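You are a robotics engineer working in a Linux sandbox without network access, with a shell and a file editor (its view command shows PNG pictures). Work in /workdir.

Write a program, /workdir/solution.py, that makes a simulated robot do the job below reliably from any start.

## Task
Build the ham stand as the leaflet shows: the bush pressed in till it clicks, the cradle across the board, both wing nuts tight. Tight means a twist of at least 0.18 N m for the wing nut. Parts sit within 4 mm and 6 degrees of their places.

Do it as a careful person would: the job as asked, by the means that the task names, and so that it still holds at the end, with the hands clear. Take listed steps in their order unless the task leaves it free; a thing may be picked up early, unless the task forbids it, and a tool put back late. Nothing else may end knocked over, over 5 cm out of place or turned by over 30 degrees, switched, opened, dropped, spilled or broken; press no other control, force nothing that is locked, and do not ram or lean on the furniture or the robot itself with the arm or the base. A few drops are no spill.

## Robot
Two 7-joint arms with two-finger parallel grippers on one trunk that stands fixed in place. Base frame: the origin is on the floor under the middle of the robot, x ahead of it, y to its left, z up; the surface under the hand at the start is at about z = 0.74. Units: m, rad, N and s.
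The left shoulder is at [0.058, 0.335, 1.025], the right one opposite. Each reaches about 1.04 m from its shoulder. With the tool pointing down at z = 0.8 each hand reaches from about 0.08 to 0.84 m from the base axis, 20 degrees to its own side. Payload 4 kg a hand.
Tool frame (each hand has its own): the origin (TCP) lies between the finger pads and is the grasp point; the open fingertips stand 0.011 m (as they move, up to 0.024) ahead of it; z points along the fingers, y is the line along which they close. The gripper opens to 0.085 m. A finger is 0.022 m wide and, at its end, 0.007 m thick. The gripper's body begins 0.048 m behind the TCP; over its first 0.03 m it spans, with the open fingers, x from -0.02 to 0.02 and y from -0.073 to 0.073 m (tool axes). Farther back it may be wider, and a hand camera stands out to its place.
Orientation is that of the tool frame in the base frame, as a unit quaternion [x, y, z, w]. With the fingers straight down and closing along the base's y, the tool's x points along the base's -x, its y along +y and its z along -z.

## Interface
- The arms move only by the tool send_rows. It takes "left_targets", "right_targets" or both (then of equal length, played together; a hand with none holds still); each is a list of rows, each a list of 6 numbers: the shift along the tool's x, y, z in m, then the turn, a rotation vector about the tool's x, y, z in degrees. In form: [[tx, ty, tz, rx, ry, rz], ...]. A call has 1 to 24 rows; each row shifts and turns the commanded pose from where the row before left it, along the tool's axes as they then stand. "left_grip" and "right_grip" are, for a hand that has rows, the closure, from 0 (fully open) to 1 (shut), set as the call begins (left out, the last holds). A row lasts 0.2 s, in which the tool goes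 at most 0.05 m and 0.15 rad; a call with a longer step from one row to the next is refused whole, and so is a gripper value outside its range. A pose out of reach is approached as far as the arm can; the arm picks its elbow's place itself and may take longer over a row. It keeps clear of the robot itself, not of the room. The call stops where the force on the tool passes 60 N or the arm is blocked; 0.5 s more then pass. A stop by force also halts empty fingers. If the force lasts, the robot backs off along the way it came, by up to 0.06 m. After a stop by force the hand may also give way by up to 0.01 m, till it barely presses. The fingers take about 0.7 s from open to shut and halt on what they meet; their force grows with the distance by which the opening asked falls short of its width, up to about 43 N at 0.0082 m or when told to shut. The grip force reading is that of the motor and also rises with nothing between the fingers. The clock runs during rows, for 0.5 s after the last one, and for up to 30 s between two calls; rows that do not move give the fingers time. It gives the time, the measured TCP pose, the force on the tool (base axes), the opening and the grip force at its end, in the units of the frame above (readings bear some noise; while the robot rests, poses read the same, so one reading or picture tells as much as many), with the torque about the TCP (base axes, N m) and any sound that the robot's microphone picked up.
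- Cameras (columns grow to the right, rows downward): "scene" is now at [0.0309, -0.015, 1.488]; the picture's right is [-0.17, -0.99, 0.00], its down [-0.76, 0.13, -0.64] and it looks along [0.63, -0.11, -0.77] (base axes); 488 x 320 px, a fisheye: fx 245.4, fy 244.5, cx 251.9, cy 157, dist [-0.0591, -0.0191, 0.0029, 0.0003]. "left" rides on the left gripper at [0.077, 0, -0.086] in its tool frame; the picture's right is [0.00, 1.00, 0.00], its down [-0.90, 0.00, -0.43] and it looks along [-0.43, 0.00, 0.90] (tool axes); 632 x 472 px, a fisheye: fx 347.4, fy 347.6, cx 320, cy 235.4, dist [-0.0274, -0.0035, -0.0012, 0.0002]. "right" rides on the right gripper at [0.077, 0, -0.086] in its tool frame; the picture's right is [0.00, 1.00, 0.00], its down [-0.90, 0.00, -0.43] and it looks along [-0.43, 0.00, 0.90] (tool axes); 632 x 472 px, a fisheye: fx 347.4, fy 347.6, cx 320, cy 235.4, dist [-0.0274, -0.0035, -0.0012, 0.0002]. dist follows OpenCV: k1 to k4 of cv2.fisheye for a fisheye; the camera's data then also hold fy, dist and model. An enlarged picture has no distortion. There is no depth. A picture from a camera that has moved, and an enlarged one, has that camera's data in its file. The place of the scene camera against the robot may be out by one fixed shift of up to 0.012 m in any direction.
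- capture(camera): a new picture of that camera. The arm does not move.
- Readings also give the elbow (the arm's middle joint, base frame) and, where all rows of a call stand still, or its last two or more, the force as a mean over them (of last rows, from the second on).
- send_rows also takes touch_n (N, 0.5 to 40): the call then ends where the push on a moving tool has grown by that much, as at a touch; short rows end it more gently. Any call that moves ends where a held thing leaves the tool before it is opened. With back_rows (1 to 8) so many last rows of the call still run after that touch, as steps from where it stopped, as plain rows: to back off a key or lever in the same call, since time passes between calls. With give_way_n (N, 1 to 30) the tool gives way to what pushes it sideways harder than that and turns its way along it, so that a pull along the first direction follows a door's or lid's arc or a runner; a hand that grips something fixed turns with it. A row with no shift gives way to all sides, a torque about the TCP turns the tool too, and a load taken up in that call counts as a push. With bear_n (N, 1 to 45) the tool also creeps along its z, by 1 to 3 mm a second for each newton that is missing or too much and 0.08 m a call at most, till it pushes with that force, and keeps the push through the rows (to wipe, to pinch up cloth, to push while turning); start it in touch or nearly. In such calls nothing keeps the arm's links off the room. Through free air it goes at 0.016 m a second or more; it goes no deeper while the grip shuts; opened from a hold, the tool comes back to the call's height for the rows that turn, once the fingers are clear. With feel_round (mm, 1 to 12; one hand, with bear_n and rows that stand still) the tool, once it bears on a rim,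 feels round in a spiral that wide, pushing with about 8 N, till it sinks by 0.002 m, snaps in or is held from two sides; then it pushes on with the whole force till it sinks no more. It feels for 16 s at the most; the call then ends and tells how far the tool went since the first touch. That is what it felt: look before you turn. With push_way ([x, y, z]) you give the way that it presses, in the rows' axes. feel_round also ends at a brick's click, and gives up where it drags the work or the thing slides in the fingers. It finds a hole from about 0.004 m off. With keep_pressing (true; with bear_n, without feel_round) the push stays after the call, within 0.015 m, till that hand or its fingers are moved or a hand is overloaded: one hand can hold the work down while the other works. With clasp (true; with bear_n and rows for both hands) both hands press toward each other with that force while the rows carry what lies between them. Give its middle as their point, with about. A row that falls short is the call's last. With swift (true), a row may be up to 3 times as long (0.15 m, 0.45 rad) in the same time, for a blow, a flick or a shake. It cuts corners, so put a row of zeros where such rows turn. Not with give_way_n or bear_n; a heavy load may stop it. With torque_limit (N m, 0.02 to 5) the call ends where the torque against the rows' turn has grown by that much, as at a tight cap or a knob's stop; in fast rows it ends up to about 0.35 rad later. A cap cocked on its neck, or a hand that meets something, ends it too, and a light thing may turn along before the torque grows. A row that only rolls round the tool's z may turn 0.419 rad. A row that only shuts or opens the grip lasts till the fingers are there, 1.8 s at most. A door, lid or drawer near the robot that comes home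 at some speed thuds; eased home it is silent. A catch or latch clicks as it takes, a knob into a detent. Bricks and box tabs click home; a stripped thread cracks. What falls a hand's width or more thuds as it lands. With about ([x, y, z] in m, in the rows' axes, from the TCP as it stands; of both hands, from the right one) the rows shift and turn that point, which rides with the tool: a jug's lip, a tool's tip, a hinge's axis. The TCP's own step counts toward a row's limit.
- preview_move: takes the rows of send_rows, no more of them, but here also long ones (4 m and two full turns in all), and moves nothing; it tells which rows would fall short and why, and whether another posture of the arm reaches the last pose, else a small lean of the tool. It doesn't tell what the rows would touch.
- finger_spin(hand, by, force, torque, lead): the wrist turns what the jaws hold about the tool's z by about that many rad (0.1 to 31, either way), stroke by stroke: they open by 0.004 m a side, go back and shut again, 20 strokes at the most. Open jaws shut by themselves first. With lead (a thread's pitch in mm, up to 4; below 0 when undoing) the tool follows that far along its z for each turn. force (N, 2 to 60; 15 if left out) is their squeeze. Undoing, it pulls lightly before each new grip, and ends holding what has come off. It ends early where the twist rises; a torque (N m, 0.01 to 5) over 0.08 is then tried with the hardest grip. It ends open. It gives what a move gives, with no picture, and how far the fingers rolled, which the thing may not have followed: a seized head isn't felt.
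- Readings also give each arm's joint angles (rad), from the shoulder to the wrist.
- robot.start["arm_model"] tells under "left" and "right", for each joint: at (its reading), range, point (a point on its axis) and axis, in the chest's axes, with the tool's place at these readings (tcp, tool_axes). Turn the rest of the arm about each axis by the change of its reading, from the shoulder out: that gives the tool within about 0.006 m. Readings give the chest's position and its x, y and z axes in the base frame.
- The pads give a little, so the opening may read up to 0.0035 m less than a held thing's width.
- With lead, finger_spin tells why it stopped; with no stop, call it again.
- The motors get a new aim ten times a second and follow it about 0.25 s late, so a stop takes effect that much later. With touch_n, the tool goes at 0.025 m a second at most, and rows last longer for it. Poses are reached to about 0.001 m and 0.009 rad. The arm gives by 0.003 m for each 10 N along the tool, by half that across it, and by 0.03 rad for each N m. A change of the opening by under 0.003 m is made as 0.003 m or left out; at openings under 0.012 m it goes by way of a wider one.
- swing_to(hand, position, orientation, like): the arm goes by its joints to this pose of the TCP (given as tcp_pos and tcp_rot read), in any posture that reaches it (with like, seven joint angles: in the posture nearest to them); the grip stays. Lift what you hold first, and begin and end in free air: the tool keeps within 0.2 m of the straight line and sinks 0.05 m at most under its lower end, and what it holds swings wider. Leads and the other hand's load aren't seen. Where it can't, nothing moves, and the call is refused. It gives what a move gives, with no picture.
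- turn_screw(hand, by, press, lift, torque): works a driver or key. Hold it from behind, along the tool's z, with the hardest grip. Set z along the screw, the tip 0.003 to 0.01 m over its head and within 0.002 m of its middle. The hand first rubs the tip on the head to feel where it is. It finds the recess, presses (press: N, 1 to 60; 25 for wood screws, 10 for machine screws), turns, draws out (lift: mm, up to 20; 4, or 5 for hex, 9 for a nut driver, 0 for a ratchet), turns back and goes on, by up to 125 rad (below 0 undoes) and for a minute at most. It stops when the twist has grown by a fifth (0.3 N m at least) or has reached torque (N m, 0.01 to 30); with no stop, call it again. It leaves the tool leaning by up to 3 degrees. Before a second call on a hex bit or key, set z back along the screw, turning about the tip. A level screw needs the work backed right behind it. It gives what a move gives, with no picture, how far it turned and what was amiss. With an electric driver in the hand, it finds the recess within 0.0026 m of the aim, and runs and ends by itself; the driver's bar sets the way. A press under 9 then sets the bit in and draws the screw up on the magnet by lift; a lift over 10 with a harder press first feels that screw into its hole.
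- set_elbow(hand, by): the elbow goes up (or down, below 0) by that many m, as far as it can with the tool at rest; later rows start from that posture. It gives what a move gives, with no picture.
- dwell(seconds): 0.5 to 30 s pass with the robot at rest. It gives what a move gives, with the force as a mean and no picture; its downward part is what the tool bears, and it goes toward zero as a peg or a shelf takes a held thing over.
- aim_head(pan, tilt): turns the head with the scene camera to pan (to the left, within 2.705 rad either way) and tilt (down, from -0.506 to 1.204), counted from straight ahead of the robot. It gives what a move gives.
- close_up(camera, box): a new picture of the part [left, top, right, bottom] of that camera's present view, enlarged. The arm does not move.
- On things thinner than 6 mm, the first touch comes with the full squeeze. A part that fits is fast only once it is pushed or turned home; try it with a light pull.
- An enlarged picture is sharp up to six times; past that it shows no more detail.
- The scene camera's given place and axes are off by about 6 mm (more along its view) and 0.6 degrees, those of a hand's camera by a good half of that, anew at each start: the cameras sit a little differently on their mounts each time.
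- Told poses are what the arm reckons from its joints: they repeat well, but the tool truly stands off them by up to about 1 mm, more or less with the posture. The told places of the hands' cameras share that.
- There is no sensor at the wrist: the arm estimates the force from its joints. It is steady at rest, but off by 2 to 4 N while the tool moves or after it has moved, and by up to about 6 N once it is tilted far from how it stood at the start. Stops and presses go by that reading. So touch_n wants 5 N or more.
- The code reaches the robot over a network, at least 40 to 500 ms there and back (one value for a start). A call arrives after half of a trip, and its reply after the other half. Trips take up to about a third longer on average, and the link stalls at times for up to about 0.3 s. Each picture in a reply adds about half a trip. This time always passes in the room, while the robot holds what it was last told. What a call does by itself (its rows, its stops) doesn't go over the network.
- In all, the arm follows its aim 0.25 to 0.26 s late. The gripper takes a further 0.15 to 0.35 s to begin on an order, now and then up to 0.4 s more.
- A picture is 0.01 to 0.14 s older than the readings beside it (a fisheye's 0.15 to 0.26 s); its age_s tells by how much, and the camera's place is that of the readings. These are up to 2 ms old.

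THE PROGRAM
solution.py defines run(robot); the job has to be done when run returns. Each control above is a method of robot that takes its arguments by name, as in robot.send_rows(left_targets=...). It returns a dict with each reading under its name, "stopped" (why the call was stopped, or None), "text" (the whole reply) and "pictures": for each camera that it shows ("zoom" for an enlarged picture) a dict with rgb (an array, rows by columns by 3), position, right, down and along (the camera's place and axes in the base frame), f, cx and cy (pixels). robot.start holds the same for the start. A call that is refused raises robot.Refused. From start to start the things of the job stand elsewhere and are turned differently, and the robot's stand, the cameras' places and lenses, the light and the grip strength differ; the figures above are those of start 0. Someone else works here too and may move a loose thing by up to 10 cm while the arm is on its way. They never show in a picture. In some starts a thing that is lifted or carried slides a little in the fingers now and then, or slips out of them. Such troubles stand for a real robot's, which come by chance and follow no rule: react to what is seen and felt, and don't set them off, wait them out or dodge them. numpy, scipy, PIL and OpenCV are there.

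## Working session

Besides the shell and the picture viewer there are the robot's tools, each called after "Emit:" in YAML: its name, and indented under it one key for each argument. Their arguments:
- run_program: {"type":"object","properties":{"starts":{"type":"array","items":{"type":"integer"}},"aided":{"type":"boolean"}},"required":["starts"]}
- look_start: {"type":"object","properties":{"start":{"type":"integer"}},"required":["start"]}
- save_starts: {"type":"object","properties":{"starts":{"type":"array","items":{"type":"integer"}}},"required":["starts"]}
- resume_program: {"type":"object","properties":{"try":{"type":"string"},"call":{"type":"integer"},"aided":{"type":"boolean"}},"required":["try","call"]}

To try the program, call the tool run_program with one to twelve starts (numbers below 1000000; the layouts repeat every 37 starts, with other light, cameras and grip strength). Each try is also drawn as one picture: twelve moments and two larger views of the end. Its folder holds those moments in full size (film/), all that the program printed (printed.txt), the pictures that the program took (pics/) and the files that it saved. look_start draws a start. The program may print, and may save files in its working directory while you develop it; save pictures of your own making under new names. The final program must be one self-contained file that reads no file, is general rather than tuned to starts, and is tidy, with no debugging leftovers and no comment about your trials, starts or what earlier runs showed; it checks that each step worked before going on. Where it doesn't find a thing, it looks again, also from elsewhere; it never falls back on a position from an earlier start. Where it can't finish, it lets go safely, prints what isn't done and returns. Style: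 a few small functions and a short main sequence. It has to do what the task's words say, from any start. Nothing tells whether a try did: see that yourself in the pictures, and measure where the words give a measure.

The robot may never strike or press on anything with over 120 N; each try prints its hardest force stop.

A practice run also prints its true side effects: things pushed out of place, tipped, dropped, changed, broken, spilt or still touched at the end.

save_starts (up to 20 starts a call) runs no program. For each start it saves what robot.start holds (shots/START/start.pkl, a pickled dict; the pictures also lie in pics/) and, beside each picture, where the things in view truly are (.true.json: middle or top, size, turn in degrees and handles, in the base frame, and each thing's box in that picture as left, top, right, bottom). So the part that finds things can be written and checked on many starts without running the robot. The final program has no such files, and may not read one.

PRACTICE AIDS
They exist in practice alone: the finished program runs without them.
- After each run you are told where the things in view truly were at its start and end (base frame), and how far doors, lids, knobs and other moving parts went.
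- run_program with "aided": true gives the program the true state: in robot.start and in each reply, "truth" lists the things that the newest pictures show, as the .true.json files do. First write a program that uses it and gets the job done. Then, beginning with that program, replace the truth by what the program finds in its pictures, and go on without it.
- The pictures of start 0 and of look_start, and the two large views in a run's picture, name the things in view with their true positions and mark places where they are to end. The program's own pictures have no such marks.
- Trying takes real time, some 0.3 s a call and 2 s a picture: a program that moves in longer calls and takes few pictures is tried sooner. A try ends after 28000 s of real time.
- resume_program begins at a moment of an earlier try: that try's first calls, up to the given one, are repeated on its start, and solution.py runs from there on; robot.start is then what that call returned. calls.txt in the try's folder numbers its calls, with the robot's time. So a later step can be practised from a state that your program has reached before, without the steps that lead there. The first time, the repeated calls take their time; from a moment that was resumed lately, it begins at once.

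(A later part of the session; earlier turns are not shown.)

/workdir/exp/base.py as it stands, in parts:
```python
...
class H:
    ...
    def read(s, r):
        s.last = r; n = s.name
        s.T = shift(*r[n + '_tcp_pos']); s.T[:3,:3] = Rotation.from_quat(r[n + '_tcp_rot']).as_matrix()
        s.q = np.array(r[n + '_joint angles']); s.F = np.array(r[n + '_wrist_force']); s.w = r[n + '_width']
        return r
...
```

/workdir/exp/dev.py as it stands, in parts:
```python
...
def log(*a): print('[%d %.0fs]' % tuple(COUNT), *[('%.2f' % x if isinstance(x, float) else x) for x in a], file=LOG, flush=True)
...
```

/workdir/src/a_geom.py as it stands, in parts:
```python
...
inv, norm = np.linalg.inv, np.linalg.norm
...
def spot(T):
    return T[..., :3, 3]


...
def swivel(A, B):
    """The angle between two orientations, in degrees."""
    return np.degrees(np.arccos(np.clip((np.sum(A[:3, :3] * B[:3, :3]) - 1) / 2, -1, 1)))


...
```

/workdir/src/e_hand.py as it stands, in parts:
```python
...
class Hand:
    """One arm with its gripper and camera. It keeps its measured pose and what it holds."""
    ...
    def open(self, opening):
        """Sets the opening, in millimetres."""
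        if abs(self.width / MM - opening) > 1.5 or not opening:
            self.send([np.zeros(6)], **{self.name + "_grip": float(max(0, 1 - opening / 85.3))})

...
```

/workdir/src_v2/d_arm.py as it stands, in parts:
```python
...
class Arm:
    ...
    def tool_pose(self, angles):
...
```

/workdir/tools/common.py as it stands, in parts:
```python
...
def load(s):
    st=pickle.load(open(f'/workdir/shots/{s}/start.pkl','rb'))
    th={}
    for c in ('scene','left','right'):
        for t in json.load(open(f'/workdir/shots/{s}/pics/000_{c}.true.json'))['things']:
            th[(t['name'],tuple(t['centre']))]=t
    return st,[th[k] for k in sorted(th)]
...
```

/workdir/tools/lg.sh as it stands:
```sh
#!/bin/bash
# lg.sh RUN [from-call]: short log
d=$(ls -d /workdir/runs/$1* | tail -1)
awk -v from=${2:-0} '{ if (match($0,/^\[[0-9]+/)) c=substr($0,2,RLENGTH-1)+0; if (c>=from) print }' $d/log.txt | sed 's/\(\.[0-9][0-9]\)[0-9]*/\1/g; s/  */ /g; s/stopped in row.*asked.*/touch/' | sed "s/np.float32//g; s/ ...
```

```bash
cd /workdir; for s in 0 1 2 11; do echo "== $s"; tail -4 runs/030_start$s/log.txt | cut -c1-200; ls -l --time-style=full-iso runs/030_start$s/log.txt; done; ls -l --time-style=full-iso runs/030_start5/log.txt runs/030_start9/log.txt runs/030_start9/solution.py;  cat /sys/fs/cgroup/memory.events /sys/fs/cgroup/memory.max /sys/fs/cgroup/memory.peak 2>/dev/null; tools/lg.sh 030_start9 | grep -v "swing\|worth\|cand\|ground\|measure" | head -230
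```

```text
== 0
[52 92s] swing left [-0.35  0.85  0.01  0.82 -0.23  1.48  1.59] [-0.27  0.15  0.    1.57  0.    1.42  1.32]
[54 97s] swing right [-1.2   0.41 -1.35  1.54  0.4   1.5   1.94] [-0.34  0.82 -0.56  0.98  0.2   1.34  1.13]
[57 102s] v027 flat tray match 0.70 moved [-22.77  11.09  -0.  ] [-0.    0.    0.57] at [ 680.1 -263.7  740. ]
[57 102s] worth cradle 0.8097441 [ 768.12 -329.01  743.66]
-rw-r--r-- 1 agent agent 4694 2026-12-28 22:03:28.364683287 +0000 runs/030_start0/log.txt
== 1
[37 46s] v015 measure upright match 0.42 moved [-1.86  0.27 -1.2 ] [-0.   -0.   -0.09] at [622.3 387.7 751.5]
[37 46s] v016 measure upright match 0.39 moved [-1.15  0.27 -1.2 ] [-0.   -0.    0.31] at [623.  388.5 751.5]
[37 46s] v017 measure upright match 0.85 moved [-0.28  0.04 -3.75] [-0.    0.02 -0.02] at [392.  380.8 749. ]
[37 46s] cand upright 0.8825655 0.8147103 [508.39 384.47 751.56]
-rw-r--r-- 1 agent agent 2155 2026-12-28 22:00:52.784679353 +0000 runs/030_start1/log.txt
== 2
[59 101s] cand sleeve 0.889005 1.0 [442.59 226.7  758.48]
[62 105s] v031 measure sleeve match 0.90 moved [-0.1  -0.22  0.86] [-0.   -0.    0.78] at [442.5 226.5 744.3]
[62 105s] ground 0.8988627 0.90
[62 105s] vantage right 0.29 [0.  0.  0.3] [-0.75 -0.63  0.22]
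-rw-r--r-- 1 agent agent 5212 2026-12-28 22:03:30.988683354 +0000 runs/030_start2/log.txt
== 11
[23 24s] v003 big tray match 0.73 moved [0. 0. 0.] [0. 0. 0.] at [ 643.4 -270.8  745.6]
[26 26s] v004 big leaflet match 0.87 moved [0. 0. 0.] [-0.  0. -0.] at [987.1  33.9 743.5]
[26 26s] vantage left 0.20 [0.  0.  0.3] [ 0.17 -0.96  0.22]
[30 40s] v005 flat tray match 0.69 moved [ 5.92 -0.42 -0.  ] [ 0.   -0.    0.12] at [615.  412.4 740. ]
-rw-r--r-- 1 agent agent 521 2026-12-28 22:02:11.136681334 +0000 runs/030_start11/log.txt
-rw-r--r-- 1 agent agent 24965 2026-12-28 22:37:03.636734248 +0000 runs/030_start5/log.txt
-rw-r--r-- 1 agent agent 29587 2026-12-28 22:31:36.616725979 +0000 runs/030_start9/log.txt
-rw-r--r-- 1 agent agent 90397 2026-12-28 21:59:32.379181196 +0000 runs/030_start9/solution.py
[17 17s] v001 big board match 0.90 moved [0. 0. 0.] [0. 0. 0.] at [616.3 26.2 769.9]
[20 20s] v002 big tray match 0.81 moved [0. 0. 0.] [ 0. -0. 0.] at [563.9 353.3 744.8]
[23 22s] v003 big tray match 0.74 moved [0. 0. 0.] [-0. 0. 0.] at [ 566.4 -302. 747.7]
[26 24s] v004 big leaflet match 0.91 moved [0. 0. 0.] [ 0. 0. -0.] at [877.8 9.2 748.8]
[26 24s] vantage left 0.17 [ 0. -0. 0.3] [-0. -0.97 0.22]
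[30 30s] v005 flat tray match 0.77 moved [ 9.93 -4.68 0. ] [ 0. -0. -0.69] at [577.2 350.8 740. ]
[56 84s] vantage right 0.36 [0. 0. 0.3] [-0.33 0.92 0.22]
[61 93s] v029 flat tray match 0.71 moved [ 3.25 -12.53 -0. ] [ 0. 0. -0.92] at [ 575.3 -317.4 740. ]
[110 177s] vantage right 0.17 [0. 0. 0.3] [-0.17 0.96 0.22]
[119 193s] vantage right 0.25 [0. 0. 0.3] [-0.49 0.84 0.22]
[124 205s] vantage right 0.31 [ 0. -0. 0.3] [0. 0.97 0.22]
[127 212s] vantage right 0.25 [-0. 0. 0.3] [-0.33 0.92 0.22]
[130 224s] vantage right 0.53 [0. 0. 0.3] [0.92 0.33 0.22]
[133 239s] vantage right 0.54 [0. 0. 0.3] [0.97 0. 0.22]
[138 256s] vantage right 0.24 [0. 0. 0.3] [ 0.49 -0.84 0.22]
[146 274s] STATE dish
[146 274s] plan dish right 56 150 True 1.41 0.02 0.00
[157 296s] gripped 55.90 56 [ 0.27 -0.21 -0.58 0.1 -0.36 0.09] [-2.1 0.4 4.1]
[163 308s] v072 load dish match 0.91 moved [ 0.03 -0.33 0.35] [0.82 0.03 0.11] at [619.1 36. 788.4] ((0.90), (68.73)) ((0.92), (71.16))
[163 308s] vantage left 7.04 [-0.07 0.18 0.14] [ 0.13 -0.35 0.93]
[170 320s] v073 load dish match 0.79 moved [-1.72 2.72 -0.85] [-0.45 0.48 -0.01] at [617.3 38.6 787.5] ((0.78), (116.01)) ((0.77), (116.30))
[170 320s] v074 board board match 0.82 moved [ 7.19 -9.58 0.13] [-0.13 0.04 -1. ] at [625.8 16.7 767.1]
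[175 331s] peck [0. 0. 0.] [ 0.27 -0.01 2.7 -0.19 0.07 -0.05] [-0.6 0.4 2. ] touch
[176 332s] down [0.41 0.14 2.19 0.3 0.39 0.11] [-2.5 -1.4 8. ] None
[184 343s] v075 seated dish match 0.78 moved [0.01 1.17 3.07] [0.73 1.8 0.4 ] at [625.5 28. 763.7]
[184 343s] TROUBLE the dish is not in its seat
[184 343s] vantage right 6.10 [ 0. -0.2 0.14] [-0. 0.37 0.93]
[194 364s] v077 board board match 0.96 moved [-0.13 1.63 -1.58] [-0. -0.04 0.09] at [625.6 18.3 765.4]
[194 364s] STATE bush
[194 364s] plan bush right 30 293 True 2.91 0.00 0.00
[206 387s] gripped 29.20 30 [-0.39 0.11 0.45 -0.14 -0.18 0.36] [-1.2 -0.5 2.2]
[211 395s] v080 load bush match 0.96 moved [ 0.09 -0.51 -0.35] [-0.67 -0.03 0. ] at [ 624.4 -107.4 786.9] ((0.96), (84.05)) ((0.97), (84.01))
[211 395s] vantage left 5.90 [0. 0.2 0.14] [ 0. -0.37 0.93]
[218 409s] v081 load bush match 0.95 moved [-1.48 2.29 -1.71] [-0.32 0.16 0. ] at [ 622.9 -105.2 785.2] ((0.94), (154.09)) ((0.95), (154.84))
[218 409s] v082 board board match 0.89 moved [-0.06 -0.43 0.71] [-0.06 0.04 0.02] at [625.6 17.9 767.7]
[220 414s] peck [0. 0. 0.] [ 0.89 0.1 6.78 0.23 -0.06 -0.24] [-0.9 1.1 1.1] None
[221 416s] down [ 0.99 0.21 1.48 0.23 -0.06 -0.24] [-2.8 0.2 7.1] None
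[228 425s] v083 seated bush match 0.97 moved [0.58 0.01 1.62] [-0.6 0.22 -0.21] at [ 625.9 -107.2 755.5]
[228 425s] STATE bush
[234 444s] SOUND ['heard: snap']
[234 444s] press 15 [ 0.16 0.06 -2.05] [-4. -1.5 15.7] None
[235 446s] STATE cradle
[235 446s] plan cradle right 4 953 True 12.18 40.68 60.77
[244 466s] STATE cradle
[244 466s] plan cradle right 22 531 False 11.65 12.59 75.00
[256 495s] gripped 21.80 22 [-0.31 0.53 -1.29 0.06 -0.2 -0.07] [-0.8 1.3 -0.6]
[260 506s] TROUBLE the right arm finds no free way
[266 520s] STATE cradle
[266 520s] plan cradle right 22 567 False 11.38 30.19 60.00
[276 536s] gripped 21.80 22 [-0.11 -0.14 -0.26 -0.1 -0.1 -0.07] [-1.8 0.8 4. ]
[281 553s] v091 load cradle match 0.96 moved [ 0. -0.09 -1.97] [-0.3 -0.27 0.11] at [475.8 30.2 773.8] ((0.96), (88.57)) ((0.96), (89.29))
[285 560s] STATE cradle
[285 560s] plan cradle right 22 183 True 0.55 0.03 0.00
[298 586s] gripped 21.80 22 [ 0.02 -0.6 0.1 0.3 0.16 0.42] [-1. 1.4 0.5]
[302 591s] v093 load cradle match 0.94 moved [-0.42 0.24 -1.08] [0.04 0.03 0.22] at [ 625.8 -106.7 796.2] ((0.94), (63.21)) ((0.92), (65.98))
[302 591s] vantage left 6.63 [0. 0.2 0.14] [ 0. -0.37 0.93]
[309 604s] v094 load cradle match 0.70 moved [ 0.56 1.16 -0.14] [ 0.18 0.14 -0.11] at [ 626.3 -105.4 796.1] ((0.69), (90.90)) ((0.72), (99.50))
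[309 604s] v095 bearer bush match 0.95 moved [-2.5 1.41 -0.1 ] [-0.09 -0.05 -0.03] at [ 623.5 -105.8 752.9]
[309 604s] span 0.00 [[-1.87 1.56 -0.11]]
[313 614s] peck [0. 0. 0.] [ 0.16 -0.07 10.54 0.23 -0.1 -0.16] [-2.1 1.4 0.6] None
[314 615s] slide [ 0.06 0.03 3.24 0.23 -0.1 -0.16] [-1.3 1.6 0.7] None
[315 616s] down [-0.24 0.03 -0.76 0.11 -0.1 -0.16] [-2.6 0.7 4.7] None
[323 626s] v096 seated cradle match 0.79 moved [ 0.27 0.32 -0.84] [0.4 0.16 0.11] at [ 623.7 -104.9 758.1]
[323 626s] STATE upright
[323 626s] plan upright left 56 211 True 6.22 0.02 90.00
[337 660s] gripped 55.90 56 [ 0.55 0.72 -0.54 0.12 -0.02 -0.09] [-1.3 2.1 0.4]
[343 679s] TROUBLE the left arm finds no free way
[348 692s] STATE upright
[348 692s] plan upright left 56 211 True 9.68 0.15 90.00
[358 711s] gripped 55.90 56 [-0.14 0.37 -0.6 0.12 0.1 0.13] [-2.9 1.5 2.6]
[371 749s] v105 load upright match 0.84 moved [-0.1 -0.22 -0.92] [-0.16 0.25 -0.02] at [667.3 153. 786.3] ((0.84), (34.11)) ((0.86), (37.73))
[371 749s] vantage right 6.19 [ 0. -0.22 0.09] [ 0. -0.59 -0.81]
```

```bash
cd /workdir; tools/lg.sh 030_start5 | grep -v "swing\|worth\|cand\|ground\|measure" | tail -62; grep -h "REFUSED\|noway" runs/030_start5/log.txt runs/030_start9/log.txt | cut -c1-250
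```

```text
[141 268s] STATE bush
[141 268s] plan bush right 30 293 True 3.31 0.00 0.00
[153 296s] gripped 30.00 30 [ 0.45 0.28 -0.15 -0.16 -0.16 -0. ] [ 1. 0.2 -0.6]
[158 305s] v069 load bush match 0.95 moved [0.06 0.02 0.25] [-0.61 0.01 -0. ] at [624.2 44.8 787.9] ((0.94), (86.75)) ((0.95), (87.46))
[158 305s] vantage left 5.72 [0. 0.2 0.14] [ 0. -0.37 0.93]
[165 319s] v070 load bush match 0.95 moved [-0.25 1.81 -1.87] [-0.03 0.2 -0. ] at [623.9 46.6 786. ] ((0.95), (161.24)) ((0.95), (160.85))
[165 319s] v071 board board match 0.89 moved [ 0.72 -0.63 0.97] [-0.02 0.01 -0.17] at [624.8 168.9 768. ]
[167 325s] peck [0. 0. 0.] [-0.37 0.01 6.7 -0.14 0.19 -0.1 ] [-0.5 0.2 -0.2] None
[168 327s] down [ 0.48 0.16 1.51 -0.22 0.11 -0.1 ] [-2. -0.6 6.3] None
[176 338s] v072 seated bush match 0.96 moved [0.37 0.56 1.87] [-0.4 0.14 -0.12] at [624.6 44.4 755.9]
[176 338s] STATE bush
[182 362s] press 15 [ 0. -0.58 -2.47] [-3.5 1.3 14.8] None
[183 365s] press 25 [ 0.1 -0.88 -2.67] [-7.4 3.3 24.8] None
[184 368s] SOUND ['heard: snap']
[184 368s] press 35 [-0.3 -0.48 -3.77] [-11.1 5.9 34.6] None
[185 369s] STATE cradle
[185 369s] plan cradle right 22 195 True 0.97 0.03 0.00
[199 396s] gripped 22.00 22 [ 0.52 0.43 -0.69 0.01 0.42 -0.06] [-0.3 -0.3 0.7]
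[203 403s] v074 load cradle match 0.97 moved [-1.21 -0.03 -7.76] [-0.11 -0.32 -0. ] at [624. 44.4 788.6] ((0.89), (55.72)) ((0.97), (70.12))
[203 403s] vantage left 7.32 [0. 0.28 0.1 ] [-0. 0.54 -0.84]
[211 421s] v075 load cradle match 0.80 moved [2.5 0.88 1.66] [-0.12 0.55 -0.27] at [626.1 45.2 790.2] ((0.79), (163.84)) ((0.80), (168.88))
[211 421s] v076 bearer bush match 0.97 moved [-2.98 0.98 -1.72] [ 0.4 -0.01 -0. ] at [621.7 45.5 751.3]
[211 421s] span 0.00 [[-2.58 1.54 -1.72]]
[216 433s] peck [0. 0. 0.] [-0.16 -0.23 9.91 -0.12 0.31 0.07] [-1.9 -2. -1.7] None
[217 434s] slide [ 0.04 -0.43 4.41 -0.12 0.31 0.07] [-0.7 -0.5 -0.1] None
[218 436s] down [ 0.06 -0.43 -0.09 -0.12 0.19 0.07] [-1.2 -2.6 4.5] None
[225 447s] v077 seated cradle match 0.84 moved [ 0.2 0.06 -0.78] [ 0.74 -0.09 0.37] at [622. 46. 756.5]
[225 447s] STATE upright
[225 447s] plan upright left 56 211 False 12.27 0.01 90.00
[238 481s] gripped 56.00 56 [ 0.81 0.38 -0.82 -0.13 0.34 0.07] [ 0.5 -1.1 3. ]
[244 499s] v082 load upright match 0.73 moved [ 0.33 0.85 -2.78] [ 1.33 -0.32 -0.12] at [476.1 102.2 773.1] ((0.73), (27.64)) ((0.75), (30.85))
[248 507s] STATE upright
[248 507s] plan upright left 16 481 True 2.59 29.79 30.00
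[257 530s] noway 0 2
[257 530s] TROUBLE the left arm finds no free way
[257 530s] STATE upright
[257 530s] plan upright left 16 533 True 3.18 15.00 15.00
[271 562s] gripped 16.00 16 [ 0.57 -0.1 0.03 0.18 0.03 0.04] [0.5 0.1 0.6]
[276 571s] v087 load upright match 0.99 moved [-0.15 -0.01 -0.45] [-0.23 0.15 -0.03] at [666.5 303.3 786.2] ((0.99), (53.10)) ((0.98), (58.99))
[276 571s] vantage right 6.32 [ 0. -0.22 0.09] [ 0. -0.59 -0.81]
[284 588s] v088 load upright match 0.81 moved [-0.53 0. 3.05] [ 0.34 -0.18 -0.19] at [666.3 304. 789.2] ((0.81), (85.31)) ((0.81), (86.96))
[284 588s] v089 board board match 0.90 moved [-0.21 2.34 -1.72] [0.03 0. 0.24] at [624.6 171.3 765.3]
[287 597s] peck [0. 0. 0.] [ 0.04 -0.12 9.06 -0.16 -0.28 -0.27] [ 1.5 0.4 -0.7] None
[288 598s] slide [ 0.35 -0.81 3.78 -0.08 -0.36 -0.29] [ 0.3 0. -0.3] None
[289 600s] down [-0.26 -0.81 0.66 -0.16 -0.28 -0.27] [-0.7 -1. 5.6] None
[297 610s] v090 seated upright match 0.87 moved [ 0.46 -0.82 0.31] [ 0.43 -0. -0.16] at [667. 306.3 749.7]
[298 615s] STATE upright
[298 615s] plan upright left 56 211 False 12.27 0.01 90.00
[311 645s] gripped 56.00 56 [0.43 0.84 0.15 0. 0. 0.13] [0.2 0.6 0.4]
[319 676s] v095 load upright match 0.75 moved [ 0.17 -2.36 -4.24] [-9.65 0.03 -0.3 ] at [474.9 78.6 771.3] ((0.65), (20.36)) ((0.74), (28.29))
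[323 683s] STATE upright
[323 683s] plan upright left 16 481 True 2.52 29.88 30.00
[332 705s] TROUBLE the upright is not where it was
[332 705s] vantage left 5.38 [0. 0.2 0.14] [-0. 0.74 -0.67]
[340 722s] vantage right 0.40 [0. 0. 0.3] [0.63 0.75 0.22]
[344 733s] vantage right 0.14 [0. 0. 0.3] [0.33 0.92 0.22]
[347 749s] vantage right 0.22 [-0. -0. 0.3] [0.33 0.92 0.22]
[350 766s] vantage left 0.28 [0. 0. 0.3] [0.75 0.63 0.22]
[354 788s] vantage right 0.70 [-0.04 -0.05 0.29] [0.58 0.69 0.42]
[358 828s] vantage left 0.17 [0. 0. 0.3] [-0.33 0.92 0.22]
[362 866s] vantage left 0.55 [0. 0. 0.3] [0.84 0.49 0.22]
[365 886s] vantage right 0.53 [ 0. -0. 0.3] [-0. 0.97 0.22]
[239 484s] REFUSED swing_to it found no way there; nothing moved
[257 530s] noway 0 2
[313 650s] REFUSED swing_to it found no way there; nothing moved
[313 650s] REFUSED swing_to it found no way there; nothing moved
[313 650s] REFUSED swing_to it found no way there; nothing moved
[314 655s] REFUSED swing_to it found no way there; nothing moved
[314 655s] REFUSED swing_to it found no way there; nothing moved
[314 655s] REFUSED swing_to it found no way there; nothing moved
[314 655s] REFUSED swing_to it found no way there; nothing moved
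[315 660s] REFUSED swing_to it found no way there; nothing moved
[315 660s] REFUSED swing_to it found no way there; nothing moved
[315 660s] REFUSED swing_to it found no way there; nothing moved
[259 501s] REFUSED swing_to it found no way there; nothing moved
[259 501s] REFUSED swing_to it found no way there; nothing moved
[259 501s] REFUSED swing_to it found no way there; nothing moved
[259 501s] REFUSED swing_to it found no way there; nothing moved
[259 501s] REFUSED swing_to it found no way there; nothing moved
[259 501s] REFUSED swing_to it found no way there; nothing moved
[259 501s] REFUSED swing_to it found no way there; nothing moved
[259 501s] REFUSED swing_to it found no way there; nothing moved
[259 501s] REFUSED swing_to it found no way there; nothing moved
[260 506s] REFUSED swing_to it found no way there; nothing moved
[260 506s] REFUSED swing_to it found no way there; nothing moved
[260 506s] REFUSED swing_to it found no way there; nothing moved
[338 661s] REFUSED swing_to it found no way there; nothing moved
[338 661s] REFUSED swing_to it found no way there; nothing moved
[338 661s] REFUSED swing_to it found no way there; nothing moved
[339 664s] REFUSED swing_to it found no way there; nothing moved
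[339 664s] REFUSED swing_to it found no way there; nothing moved
[340 667s] REFUSED swing_to it found no way there; nothing moved
[340 667s] REFUSED swing_to it found no way there; nothing moved
[341 675s] REFUSED swing_to it found no way there; nothing moved
[342 677s] REFUSED swing_to it found no way there; nothing moved
[343 679s] REFUSED swing_to it found no way there; nothing moved
[343 679s] REFUSED swing_to it found no way there; nothing moved
[343 679s] REFUSED swing_to it found no way there; nothing moved
[359 712s] REFUSED swing_to it found no way there; nothing moved
[359 712s] REFUSED swing_to it found no way there; nothing moved
[360 715s] REFUSED swing_to it found no way there; nothing moved
[361 717s] REFUSED swing_to it found no way there; nothing moved
[362 719s] REFUSED swing_to it found no way there; nothing moved
[362 719s] REFUSED swing_to it found no way there; nothing moved
[362 719s] REFUSED swing_to it found no way there; nothing moved
[363 730s] REFUSED swing_to it found no way there; nothing moved
[364 732s] REFUSED swing_to it found no way there; nothing moved
[365 735s] REFUSED swing_to it found no way there; nothing moved
[366 737s] REFUSED swing_to it found no way there; nothing moved
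```

```bash
cd /workdir; cat > /tmp/sw.py <<'E'
exec(open('/workdir/tools/geo.py').read())
import re,glob,pickle
np.set_printoptions(precision=2,suppress=True,linewidth=200)
st=pickle.load(open('/workdir/shots/9/start.pkl','rb'))
class R: Refused=KeyError
r=R(); r.start=st
H={n:Hand(r,n) for n in ('left','right')}
print(H['left'].arm.limits.T, H['left'].arm.lengths)
rows=[]
for f in sorted(glob.glob('/workdir/runs/03*/log.txt')):
    L=open(f).read().split('\n')
    for i,l in enumerate(L):
        m=re.match(r'\[(\d+) \d+s\] swing (\w+) \[(.*?)\] \[(.*?)\]',l)
        if m: rows.append((f[14:25],int(m[1]),m[2],np.array(m[3].split(),float),np.array(m[4].split(),float),'REFUSED' in L[i+1]))
for f,c,n,a,b,ref in rows:
    arm=H[n].arm
    part=np.linspace(0,1,40)[:,None]; P=arm.tool_pose(a+part*(b-a)); A,B=spot(P[0]),spot(P[-1])
    stray=norm(spot(P)-A-part*(B-A),axis=1).max(); sink=min(A[2],B[2])-P[:,2,3].min()
    flip=a[5]*b[5]<0
    if ref or flip or np.abs(a-b).max()>1.2 and (abs(b[4])>1 or abs(a[4])>1):
        print('X' if ref else '.',f,c,n[0],a,b,'stray %.2f sink %.3f'%(stray,sink),'FLIP' if flip else '', 'turn %.0f'%swivel(P[0],P[-1]))
print(len(rows))
E
python3 /tmp/sw.py | sed 's/  */ /g' | cut -c1-170
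```

```text
[[-3.05 -2.2 -3.05 0.03 -3.05 -2.04 -3.05]
 [ 3.05 2.2 3.05 2.53 3.05 2.04 3.05]] [0.42 0.31 0.31]
. 030_start5/ 178 l [-0.33 1.08 -0.07 1.56 -1.09 1.32 2.63] [ 0.47 0.9 0. 0.94 0. 1.3 -0.29] stray 0.07 sink 0.017 turn 101
X 030_start5/ 239 l [-0.45 0.79 0.01 1.5 -0.01 0.84 0.4 ] [-0.26 0.09 0. 2.01 1.5 -0.45 0. ] stray 0.16 sink 0.000 FLIP turn 106
. 030_start5/ 277 r [-0.24 0.15 0.04 1.58 -0.01 1.42 0.28] [ 0.43 1.12 -0. 0.86 -1.07 1. -1.46] stray 0.09 sink 0.000 turn 102
X 030_start5/ 313 l [-0.25 0.09 0.01 2.01 0. 0.6 0. ] [-0.26 0.09 0. 2.01 1.5 -1. 0. ] stray 0.18 sink 0.000 FLIP turn 119
X 030_start5/ 313 l [-0.25 0.09 0.01 2.01 0. 0.6 0. ] [ 0.3 0.15 0. 1.94 1.5 -0.45 0. ] stray 0.15 sink 0.000 FLIP turn 127
X 030_start5/ 313 l [-0.25 0.09 0.01 2.01 0. 0.6 0. ] [-0.26 0.09 0. 2.01 1.5 -0.45 0. ] stray 0.11 sink 0.000 FLIP turn 101
X 030_start5/ 314 l [ 0.25 0.15 -0.06 1.94 0.02 0.6 -0.02] [ 0.3 0.15 0. 1.94 1.5 -1. 0. ] stray 0.18 sink 0.000 FLIP turn 119
X 030_start5/ 314 l [ 0.25 0.15 -0.06 1.94 0.02 0.6 -0.02] [-0.26 0.09 0. 2.01 1.5 -1. 0. ] stray 0.16 sink 0.000 FLIP turn 95
X 030_start5/ 314 l [ 0.25 0.15 -0.06 1.94 0.02 0.6 -0.02] [ 0.3 0.15 0. 1.94 1.5 -0.45 0. ] stray 0.11 sink 0.000 FLIP turn 101
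X 030_start5/ 314 l [ 0.25 0.15 -0.06 1.94 0.02 0.6 -0.02] [-0.26 0.09 0. 2.01 1.5 -0.45 0. ] stray 0.10 sink 0.000 FLIP turn 79
X 030_start5/ 315 l [ 0.24 0.01 -0.06 1.71 0. 0.97 0. ] [ 0.3 0.15 0. 1.94 1.5 -0.45 0. ] stray 0.15 sink 0.000 FLIP turn 101
X 030_start5/ 315 l [ 0.24 0.01 -0.06 1.71 0. 0.97 0. ] [-0.26 0.09 0. 2.01 1.5 -0.45 0. ] stray 0.14 sink 0.000 FLIP turn 79
X 030_start5/ 315 l [ 0.24 0.01 -0.06 1.71 0. 0.97 0. ] [ 0.3 0.15 0. 1.94 1.5 -0.45 -2. ] stray 0.15 sink 0.000 FLIP turn 48
. 030_start5/ 315 l [ 0.24 0.01 -0.06 1.71 0. 0.97 0. ] [ 0.3 0.15 0. 1.94 -1.5 1. 2. ] stray 0.07 sink 0.024 turn 76
. 030_start5/ 316 l [ 0.26 0.15 -0.05 1.94 -1.5 0.99 2. ] [-0.77 1.41 -0.82 1.85 -0.81 0.9 2.65] stray 0.10 sink 0.002 turn 21
. 030_start9/ 211 l [-0.29 0.15 -0.02 1.57 0. 1.42 1.85] [ 0.01 1.16 0. 1.38 -1.35 1.25 2.5 ] stray 0.04 sink 0.000 turn 68
. 030_start9/ 228 l [-0.04 1.06 -0.07 1.64 -1.37 1.17 2.66] [-0.27 0.15 0. 1.57 0. 1.42 1.32] stray 0.04 sink 0.000 turn 73
. 030_start9/ 246 r [ 0.54 0.57 0.06 1.92 1.02 0.81 -1.87] [ 0.37 0.8 0.62 1.61 -0.37 0.73 -2.53] stray 0.05 sink 0.001 turn 131
X 030_start9/ 259 r [ 0.33 0.15 0.04 1.94 -0.03 0.61 -1.97] [ 0.1 0.97 -0. 1.95 1.54 -1.29 -0.24] stray 0.19 sink 0.004 FLIP turn 171
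X 030_start9/ 259 r [ 0.33 0.15 0.04 1.94 -0.03 0.61 -1.97] [ 0.3 0.15 -0. 1.94 1.5 -1. 0. ] stray 0.18 sink 0.000 FLIP turn 146
X 030_start9/ 259 r [ 0.33 0.15 0.04 1.94 -0.03 0.61 -1.97] [ 0.3 0.15 -0. 1.94 1.5 -0.45 0. ] stray 0.12 sink 0.000 FLIP turn 153
X 030_start9/ 259 r [ 0.33 0.15 0.04 1.94 -0.03 0.61 -1.97] [-0.26 0.09 -0. 2.01 1.5 -1. 0. ] stray 0.16 sink 0.000 FLIP turn 166
X 030_start9/ 259 r [ 0.33 0.15 0.04 1.94 -0.03 0.61 -1.97] [-0.26 0.09 -0. 2.01 1.5 -0.45 0. ] stray 0.11 sink 0.000 FLIP turn 176
X 030_start9/ 259 r [ 0.33 0.15 0.04 1.94 -0.03 0.61 -1.97] [-0.26 0.09 -0. 2.01 1.5 -0.45 -2. ] stray 0.11 sink 0.000 FLIP turn 79
X 030_start9/ 259 r [ 0.33 0.15 0.04 1.94 -0.03 0.61 -1.97] [ 0.3 0.15 -0. 1.94 1.5 -0.45 -2. ] stray 0.12 sink 0.000 FLIP turn 102
X 030_start9/ 259 r [ 0.33 0.15 0.04 1.94 -0.03 0.61 -1.97] [-0.26 0.09 -0. 2.01 1.5 -1. -2. ] stray 0.16 sink 0.000 FLIP turn 95
X 030_start9/ 259 r [ 0.33 0.15 0.04 1.94 -0.03 0.61 -1.97] [ 0.3 0.15 -0. 1.94 1.5 -1. -2. ] stray 0.18 sink 0.000 FLIP turn 119
X 030_start9/ 260 r [ 0.35 0. 0.04 1.72 0.01 0.97 -2.01] [ 0.3 0.15 -0. 1.94 1.5 -0.45 0. ] stray 0.15 sink 0.000 FLIP turn 154
X 030_start9/ 260 r [ 0.35 0. 0.04 1.72 0.01 0.97 -2.01] [-0.26 0.09 -0. 2.01 1.5 -0.45 0. ] stray 0.14 sink 0.000 FLIP turn 176
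X 030_start9/ 260 r [ 0.35 0. 0.04 1.72 0.01 0.97 -2.01] [-0.26 0.09 -0. 2.01 1.5 -0.45 -2. ] stray 0.14 sink 0.000 FLIP turn 78
. 030_start9/ 302 l [-0.26 0.15 0.02 1.57 -0.01 1.43 1.33] [ 0.01 1.11 0. 1.39 -1.34 1.26 2.46] stray 0.03 sink 0.000 turn 73
. 030_start9/ 327 l [-0.03 0.58 -0.06 1.52 -1.21 1.35 2.05] [ 0.19 0.8 0.61 1.6 -0.55 0.92 0.68] stray 0.07 sink 0.000 turn 105
X 030_start9/ 338 l [ 0.19 0.81 0.6 1.62 -0.55 0.89 0.68] [ 0.3 0.15 0. 1.94 -1.5 -0.45 0. ] stray 0.12 sink 0.000 FLIP turn 105
X 030_start9/ 338 l [ 0.19 0.81 0.6 1.62 -0.55 0.89 0.68] [-0.26 0.09 0. 2.01 -1.5 -0.45 0. ] stray 0.13 sink 0.000 FLIP turn 130
X 030_start9/ 338 l [ 0.19 0.81 0.6 1.62 -0.55 0.89 0.68] [ 0.3 0.15 0. 1.94 -1.5 -1. 0. ] stray 0.17 sink 0.000 FLIP turn 126
X 030_start9/ 339 l [ 0.26 0.59 0.73 1.41 -0.39 1.29 0.56] [ 0.3 0.15 0. 1.94 -1.5 -0.45 0. ] stray 0.14 sink 0.000 FLIP turn 105
X 030_start9/ 339 l [ 0.26 0.59 0.73 1.41 -0.39 1.29 0.56] [-0.26 0.09 0. 2.01 -1.5 -0.45 0. ] stray 0.15 sink 0.000 FLIP turn 130
X 030_start9/ 340 l [ 0.22 0.53 0.76 1.1 -0.35 1.63 0.49] [ 0.3 0.15 0. 1.94 -1.5 -0.45 0. ] stray 0.17 sink 0.007 FLIP turn 105
X 030_start9/ 340 l [ 0.22 0.53 0.76 1.1 -0.35 1.63 0.49] [-0.26 0.09 0. 2.01 -1.5 -0.45 0. ] stray 0.18 sink 0.006 FLIP turn 129
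X 030_start9/ 341 l [-0.23 0.09 0.04 2. -1.49 0.46 -0.01] [ 0.3 0.15 0. 1.94 -1.5 -0.45 0. ] stray 0.02 sink 0.008 FLIP turn 28
X 030_start9/ 342 l [-0.22 0.06 0.04 1.94 -1.28 0.47 -0.24] [ 0.91 1.13 0.46 2.19 -0.64 -1.42 -0.41] stray 0.19 sink 0.013 FLIP turn 101
X 030_start9/ 343 l [-0.2 0.01 0.06 1.76 -0.92 0.58 -0.65] [ 0.91 1.13 0.46 2.19 -0.64 -1.42 -0.41] stray 0.17 sink 0.002 FLIP turn 101
X 030_start9/ 343 l [-0.2 0.01 0.06 1.76 -0.92 0.58 -0.65] [ 0.3 0.15 0. 1.94 -1.5 -0.45 0. ] stray 0.05 sink 0.000 FLIP turn 29
X 030_start9/ 343 l [-0.2 0.01 0.06 1.76 -0.92 0.58 -0.65] [-0.26 0.09 0. 2.01 -1.5 -0.45 0. ] stray 0.06 sink 0.000 FLIP turn 52
X 030_start9/ 359 l [-0.17 0.74 -0. 1.61 0. 0.79 0.23] [ 0.3 0.15 0. 1.94 -1.5 -0.45 0. ] stray 0.14 sink 0.000 FLIP turn 105
X 030_start9/ 359 l [-0.17 0.74 -0. 1.61 0. 0.79 0.23] [-0.26 0.09 0. 2.01 -1.5 -0.45 0. ] stray 0.15 sink 0.000 FLIP turn 129
X 030_start9/ 360 l [-0.18 0.58 -0. 1.48 0. 1.09 0.23] [ 0.3 0.15 0. 1.94 -1.5 -0.45 0. ] stray 0.16 sink 0.000 FLIP turn 105
X 030_start9/ 361 l [-0.17 0.55 -0. 1.42 0. 1.17 0.24] [-0.26 0.09 0. 2.01 -1.5 -0.45 0. ] stray 0.18 sink 0.000 FLIP turn 130
X 030_start9/ 362 l [-0.17 0.49 -0. 1.25 0. 1.4 0.24] [ 0.3 0.15 0. 1.94 -1.5 -0.45 0. ] stray 0.19 sink 0.001 FLIP turn 105
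X 030_start9/ 362 l [-0.17 0.49 -0. 1.25 0. 1.4 0.24] [0.3 0.15 0. 1.94 1.5 0.45 2. ] stray 0.11 sink 0.001 turn 164
X 030_start9/ 362 l [-0.17 0.49 -0. 1.25 0. 1.4 0.24] [0.3 0.15 0. 1.94 1.5 1. 2. ] stray 0.08 sink 0.001 turn 180
. 030_start9/ 362 l [-0.17 0.49 -0. 1.25 0. 1.4 0.24] [-0.26 0.09 0. 2.01 1.5 0.45 2. ] stray 0.10 sink 0.001 turn 169
X 030_start9/ 363 l [-0.26 0.09 0.01 2.01 1.49 0.44 2.01] [1.18 1.33 0.85 2.19 2.51 1.17 2.37] stray 0.13 sink 0.000 turn 159
X 030_start9/ 364 l [-0.28 0.02 -0.01 1.84 1.05 0.52 2.51] [1.18 1.33 0.85 2.19 2.51 1.17 2.37] stray 0.15 sink 0.000 turn 159
X 030_start9/ 365 l [ 0.24 0.15 -0.07 1.94 1.51 0.46 1.99] [1.2 1.24 0.92 2.22 2.59 1.12 2.39] stray 0.13 sink 0.000 turn 150
X 030_start9/ 366 l [ 0.26 0.01 -0.12 1.91 1.19 0.55 2.31] [1.18 1.33 0.85 2.19 2.51 1.17 2.37] stray 0.14 sink 0.000 turn 149
. 030_start9/ 372 r [-0.25 0.15 0.03 1.57 -0.01 1.43 0.28] [ 0.14 0.95 -0. 1.15 -1.06 1.17 -1.2 ] stray 0.04 sink 0.000 turn 102
119
```

Emit:
run_program:
  starts: [9]
  aided: true

```text
start 9: the program ran to its end; ended at 88 s after 28 calls; force stops 0; side effects: none; picture: runs/031_start9/film.png
truly, at the start (base frame, m): ham stand board middle [0.625, 0.02, 0.753], turned -90.0 degrees; upright middle [0.578, 0.415, 0.752], turned -94.0 degrees; spacer sleeve middle [0.504, 0.272, 0.759], turned -94.0 degrees; upright middle [0.573, 0.329, 0.752], turned -94.0 degrees; spacer sleeve middle [0.634, 0.263, 0.759], turned -94.0 degrees; brace panel middle [0.54, -0.265, 0.758], turned 88.0 degrees; hoof saddle middle [0.66, -0.249, 0.757], turned -90.0 degrees; clamp bar middle [0.66, -0.317, 0.756], turned -90.0 degrees; hip cradle middle [0.599, -0.413, 0.763], turned 167.0 degrees; drip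 dish middle [0.533, -0.372, 0.754], turned -3.0 degrees; wing nut middle [0.444, -0.252, 0.751], turned 76.0 degrees; wing nut middle [0.457, -0.317, 0.754], turned -90.0 degrees; swivel bush middle [0.457, -0.385, 0.755], turned -90.0 degrees; green spares tray middle [0.575, -0.315, 0.751], turned -90.0 degrees; green parts tray middle [0.579, 0.351, 0.746], turned -94.0 degrees; ham stand leaflet middle [0.888, 0.001, 0.873], turned -97.0 degrees
truly, at the end (base frame, m): ham stand board middle [0.625, 0.02, 0.753], turned -90.0 degrees; upright middle [0.578, 0.415, 0.752], turned -94.0 degrees; spacer sleeve middle [0.504, 0.272, 0.759], turned -94.0 degrees; upright middle [0.573, 0.329, 0.752], turned -94.0 degrees; spacer sleeve middle [0.634, 0.263, 0.759], turned -94.0 degrees; brace panel middle [0.54, -0.265, 0.758], turned 88.0 degrees; hoof saddle middle [0.66, -0.249, 0.757], turned -90.0 degrees; clamp bar middle [0.66, -0.317, 0.756], turned -90.0 degrees; hip cradle middle [0.599, -0.413, 0.763], turned 167.0 degrees; drip dish middle [0.533, -0.372, 0.754], turned -3.0 degrees; wing nut middle [0.444, -0.252, 0.751], turned 76.0 degrees; wing nut middle [0.457, -0.317, 0.754], turned -90.0 degrees; swivel bush middle [0.457, -0.385, 0.755], turned -90.0 degrees; green spares tray middle [0.575, -0.315, 0.751], turned -90.0 degrees; green parts tray middle [0.579, 0.351, 0.746], turned -94.0 degrees
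```

```bash
cd /workdir; sed 's/  */ /g' runs/031_start9/log.txt | cut -c1-220 | grep -v "^left_\|^right_\|^chest\|^head\|^clock"
```

```text
[2 5s] swing left [-0.45 0.16 -0.2 1.57 0.03 1.42 2.34] [-0.26 0.09 0. 2.01 0. 0.6 0. ]
[3 12s] -> True [-0.24 0.09 0.02 2.01 0. 0.6 -0. ] [0.49 0.44 1.01]
[3 12s] swing left [-0.24 0.09 0.02 2.01 0. 0.6 -0. ] [-0.26 0.09 0. 2.01 0. 0.2 0. ]
[4 14s] -> True [-0.24 0.09 0.02 2.01 -0.02 0.2 0.02] [0.58 0.47 1.08]
[4 14s] swing left [-0.24 0.09 0.02 2.01 -0.02 0.2 0.02] [-0.26 0.09 0. 2.01 0. -0.1 0. ]
[5 16s] -> True [-0.3 0.09 -0.04 2.01 -0.05 -0.1 0.05] [0.63 0.48 1.16]
[5 16s] swing left [-0.3 0.09 -0.04 2.01 -0.05 -0.1 0.05] [-0.26 0.09 0. 2.01 0. -0.3 0. ]
[6 17s] -> True [-0.31 0.09 -0.06 2.01 -0.03 -0.3 0.03] [0.65 0.49 1.21]
[6 17s] clock: 17.2
[6 17s] swing left [-0.31 0.09 -0.06 2.01 -0.03 -0.3 0.03] [-0.26 0.09 0. 2.01 0. 0.6 0. ]
[7 21s] -> True [-0.23 0.09 0.03 2.01 -0.01 0.59 0.01] [0.49 0.44 1.01]
[8 26s] glide [-0.23 0.09 0.03 2.01 -0.01 0.59 0.01] [-0.26 0.09 0. 2.01 0. -0.5 0. ] -> True [-0.28 0.09 -0.03 2. -0. -0.48 0. ] None
[8 26s] swing left [-0.28 0.09 -0.03 2. -0. -0.48 0. ] [-0.26 0.09 0. 2.01 0. -0.7 0. ]
[9 27s] -> True [-0.28 0.09 -0.02 2.01 -0. -0.7 0. ] [0.65 0.49 1.34]
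[9 27s] swing left [-0.28 0.09 -0.02 2.01 -0. -0.7 0. ] [-0.26 0.09 0. 2.01 1.5 -0.7 0. ]
[10 32s] -> True [-0.31 0.09 -0.06 2.01 1.5 -0.69 0. ] [0.61 0.27 1.18]
[10 32s] swing left [-0.31 0.09 -0.06 2.01 1.5 -0.69 0. ] [-0.26 0.09 0. 2.01 0. 0.6 0. ]
[11 39s] -> True [-0.18 0.09 0.09 2.01 -0.02 0.6 0.02] [0.49 0.44 1.01]
[12 40s] glide [-0.18 0.09 0.09 2.01 -0.02 0.6 0.02] [-0.26 0.09 0. 2.01 0. 0.6 0. ] -> True [-0.18 0.09 0.09 2.01 -0.02 0.6 0.02] None
[12 40s] swing left [-0.18 0.09 0.09 2.01 -0.02 0.6 0.02] [-0.26 0.09 0. 2.01 0. 0.6 0. ]
[13 41s] -> True [-0.18 0.09 0.09 2.01 -0.02 0.6 0.02] [0.49 0.44 1.01]
[13 41s] swing left [-0.18 0.09 0.09 2.01 -0.02 0.6 0.02] [-0.26 0.09 0. 2.01 1.5 0.6 0. ]
[14 46s] -> True [-0.18 0.09 0.09 2.01 1.5 0.59 -0.01] [0.52 0.63 1.15]
[14 46s] swing left [-0.18 0.09 0.09 2.01 1.5 0.59 -0.01] [-0.26 0.09 0. 2.01 2.8 0.6 0. ]
[15 50s] -> True [-0.21 0.09 0.05 2.01 2.81 0.59 -0.02] [0.64 0.54 1.3 ]
[15 50s] swing left [-0.21 0.09 0.05 2.01 2.81 0.59 -0.02] [-0.26 0.09 0. 2.01 1.5 0.6 2. ]
[16 57s] -> True [-0.2 0.09 0.07 2.01 1.49 0.59 2.01] [0.52 0.63 1.15]
[16 57s] swing left [-0.2 0.09 0.07 2.01 1.49 0.59 2.01] [0.3 0.15 0. 1.94 1.5 0.45 2. ]
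[17 59s] -> True [ 0.27 0.15 -0.03 1.94 1.5 0.46 2. ] [0.65 0.29 1.14]
[17 59s] swing left [ 0.27 0.15 -0.03 1.94 1.5 0.46 2. ] [0.3 0.15 0. 1.94 1.5 1. 2. ]
[18 62s] -> True [0.31 0.15 0.02 1.94 1.5 0.99 2. ] [0.59 0.44 1.19]
[18 62s] swing left [0.31 0.15 0.02 1.94 1.5 0.99 2. ] [-0.26 0.09 0. 2.01 1.5 0.45 2. ]
[19 64s] -> True [-0.17 0.09 0.1 2.01 1.48 0.44 2.02] [0.55 0.6 1.14]
[19 64s] swing left [-0.17 0.09 0.1 2.01 1.48 0.44 2.02] [1.18 1. 0.85 2.19 2.51 1.17 2.37]
[19 64s] REFUSED swing_to it found no way there; nothing moved
[19 64s] -> False [-0.17 0.09 0.1 2.01 1.48 0.44 2.02] [0.66 0.13 1.04]
[19 64s] swing left [-0.17 0.09 0.1 2.01 1.48 0.44 2.02] [0.8 0.6 0.5 2.19 2.3 1. 2.37]
[20 68s] -> True [0.79 0.6 0.48 2.19 2.29 1.01 2.38] [0.66 0.29 1.06]
[20 68s] swing left [0.79 0.6 0.48 2.19 2.29 1.01 2.38] [1.18 1. 0.85 2.19 2.51 1.17 2.37]
[20 68s] REFUSED swing_to it found no way there; nothing moved
[20 68s] -> False [0.79 0.6 0.48 2.19 2.29 1.01 2.38] [0.66 0.13 1.04]
[22 78s] glide [0.79 0.6 0.48 2.19 2.29 1.01 2.38] [-0.26 0.09 0. 2.01 0. 0.6 0. ] -> True [ 0.21 0.09 0.52 2.02 -0.1 0.61 0.11] None
[22 78s] swing left [ 0.21 0.09 0.52 2.02 -0.1 0.61 0.11] [-0.17 0.49 -0. 1.25 0. 1.4 0.24]
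[23 82s] -> True [-0.16 0.49 0.02 1.25 -0.01 1.4 0.24] [0.56 0.41 1.03]
[23 82s] swing left [-0.16 0.49 0.02 1.25 -0.01 1.4 0.24] [0.3 0.15 0. 1.94 1.5 0.45 2. ]
[24 87s] -> True [ 0.26 0.15 -0.04 1.94 1.52 0.46 1.98] [0.65 0.29 1.14]
[25 88s] glide [ 0.26 0.15 -0.04 1.94 1.52 0.46 1.98] [0.3 0.15 0. 1.94 1.5 0.45 2. ] -> True [ 0.26 0.15 -0.05 1.94 1.49 0.46 2.02] None
[26 88s] left hand would fall short: row 1 (row 1: joint 7 at its end (1 is at the shoulder); short by 0.001 m and 0.489 rad; another posture of the arm reaches the last pose)
```

```bash
cd /workdir; cat tools/pics.py; tools/lg.sh 030_start5 298 | grep -v "swing\|REFUSED" | head -40; python3 - <<'E'
import cv2,numpy as np,glob
fs=['runs/030_start9/v075_seated.jpg']+sorted(glob.glob('runs/030_start5/v09[5-7]_*.jpg'))
ims=[cv2.imread(f) for f in fs]; print(fs)
ims=[np.pad(i,((0,0),(0,1264-i.shape[1]),(0,0))) for i in ims]
cv2.imwrite('view/a.png',cv2.resize(np.vstack([np.hstack(ims[:2]),np.hstack(ims[2:4])]),None,fx=.7,fy=.7,interpolation=cv2.INTER_AREA))
E
```

```text
"""pics.py RUN n[:side] ... -> view/a.png (halves of overlays, 3 to a row)"""
import sys, glob, cv2, numpy as np
d = sorted(glob.glob('/workdir/runs/%s*' % sys.argv[1]))[-1]; ims = []
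for a in sys.argv[2:]:
    n, _, side = a.partition(':'); im = cv2.imread(glob.glob('%s/v%03d_*.jpg' % (d, int(n)))[0])
    for k in ([int(side)] if side else range(im.shape[1] // 632)):
        t = im[:, 632 * k:632 * k + 632].copy(); cv2.putText(t, a, (5, 22), 0, 0.7, (0, 255, 255), 2); ims.append(t)
cols = 2 if len(ims) in (2, 4) else min(3, len(ims)); ims += [ims[0] * 0] * (-len(ims) % cols)
M = np.vstack([np.hstack(ims[i:i + cols]) for i in range(0, len(ims), cols)]); s = min(1, 1300 / M.shape[1])
cv2.imwrite('/workdir/view/a.png', cv2.resize(M, None, fx=s, fy=s, interpolation=cv2.INTER_AREA))
[298 615s] STATE upright
[298 615s] plan upright left 56 211 False 12.27 0.01 90.00
[308 635s] v091 measure upright match 0.78 moved [-0.48 0.12 -0. ] [0.01 0.01 0.29] at [447.4 472.9 751.7]
[308 635s] v092 measure upright match 0.45 moved [-8.39 -0.43 0.1 ] [-0. -0. -0.16] at [671.1 486.8 751.8]
[308 635s] v093 measure upright match 0.45 moved [-8.48 -0.43 0.15] [ 0. -0. -0.06] at [671. 487. 751.8]
[308 635s] v094 measure upright match 0.76 moved [-0.28 0.27 -0.04] [-0.01 0.03 0.51] at [447.7 472.6 751.7]
[311 645s] gripped 56.00 56 [0.43 0.84 0.15 0. 0. 0.13] [0.2 0.6 0.4]
[319 676s] v095 load upright match 0.75 moved [ 0.17 -2.36 -4.24] [-9.65 0.03 -0.3 ] at [474.9 78.6 771.3] ((0.65), (20.36)) ((0.74), (28.29))
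[323 683s] STATE upright
[323 683s] plan upright left 16 481 True 2.52 29.88 30.00
[332 705s] v096 measure upright match 0.34 moved [-7.12 -9.96 5.21] [0.41 0.12 1.68] at [467.7 89.8 743.1]
[332 705s] v097 measure upright match 0.32 moved [-5.19 5.59 2.07] [0.09 0. 1.85] at [469.6 105.5 740. ]
[332 705s] TROUBLE the upright is not where it was
[332 705s] vantage left 5.38 [0. 0.2 0.14] [-0. 0.74 -0.67]
[340 722s] v098 measure upright match 0.25 moved [-7.96 -1.32 1.97] [0.35 0.12 0.91] at [466.9 98.4 739.9]
[340 722s] v099 measure upright match 0.27 moved [-5.88 -8.18 1.91] [-0.03 0.01 1.14] at [468.9 91.5 739.8]
[340 722s] vantage right 0.40 [0. 0. 0.3] [0.63 0.75 0.22]
[344 733s] worth upright 0.41 [521. 83.09 742.05]
[344 733s] vantage right 0.14 [0. 0. 0.3] [0.33 0.92 0.22]
[347 749s] worth upright 0.42 [498.41 143.97 772.5 ]
[347 749s] vantage right 0.22 [-0. -0. 0.3] [0.33 0.92 0.22]
[350 766s] worth upright 0.40 [517.16 -11.55 744.97]
[350 766s] vantage left 0.28 [0. 0. 0.3] [0.75 0.63 0.22]
[354 788s] worth upright 0.41 [640.18 138.58 764.15]
[354 788s] vantage right 0.70 [-0.04 -0.05 0.29] [0.58 0.69 0.42]
[358 828s] worth upright 0.46 [567.4 -67.83 767.26]
[358 828s] vantage left 0.17 [0. 0. 0.3] [-0.33 0.92 0.22]
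[362 866s] worth upright 0.42 [557.81 337.06 767.3 ]
[362 866s] vantage left 0.55 [0. 0. 0.3] [0.84 0.49 0.22]
[365 886s] worth upright 0.50 [653.49 341.11 766.7 ]
[365 886s] worth upright 0.42 [653.56 339.37 766.91]
[365 886s] vantage right 0.53 [ 0. -0. 0.3] [-0. 0.97 0.22]
['runs/030_start9/v075_seated.jpg', 'runs/030_start5/v095_load.jpg', 'runs/030_start5/v096_measure.jpg', 'runs/030_start5/v097_measure.jpg']
```

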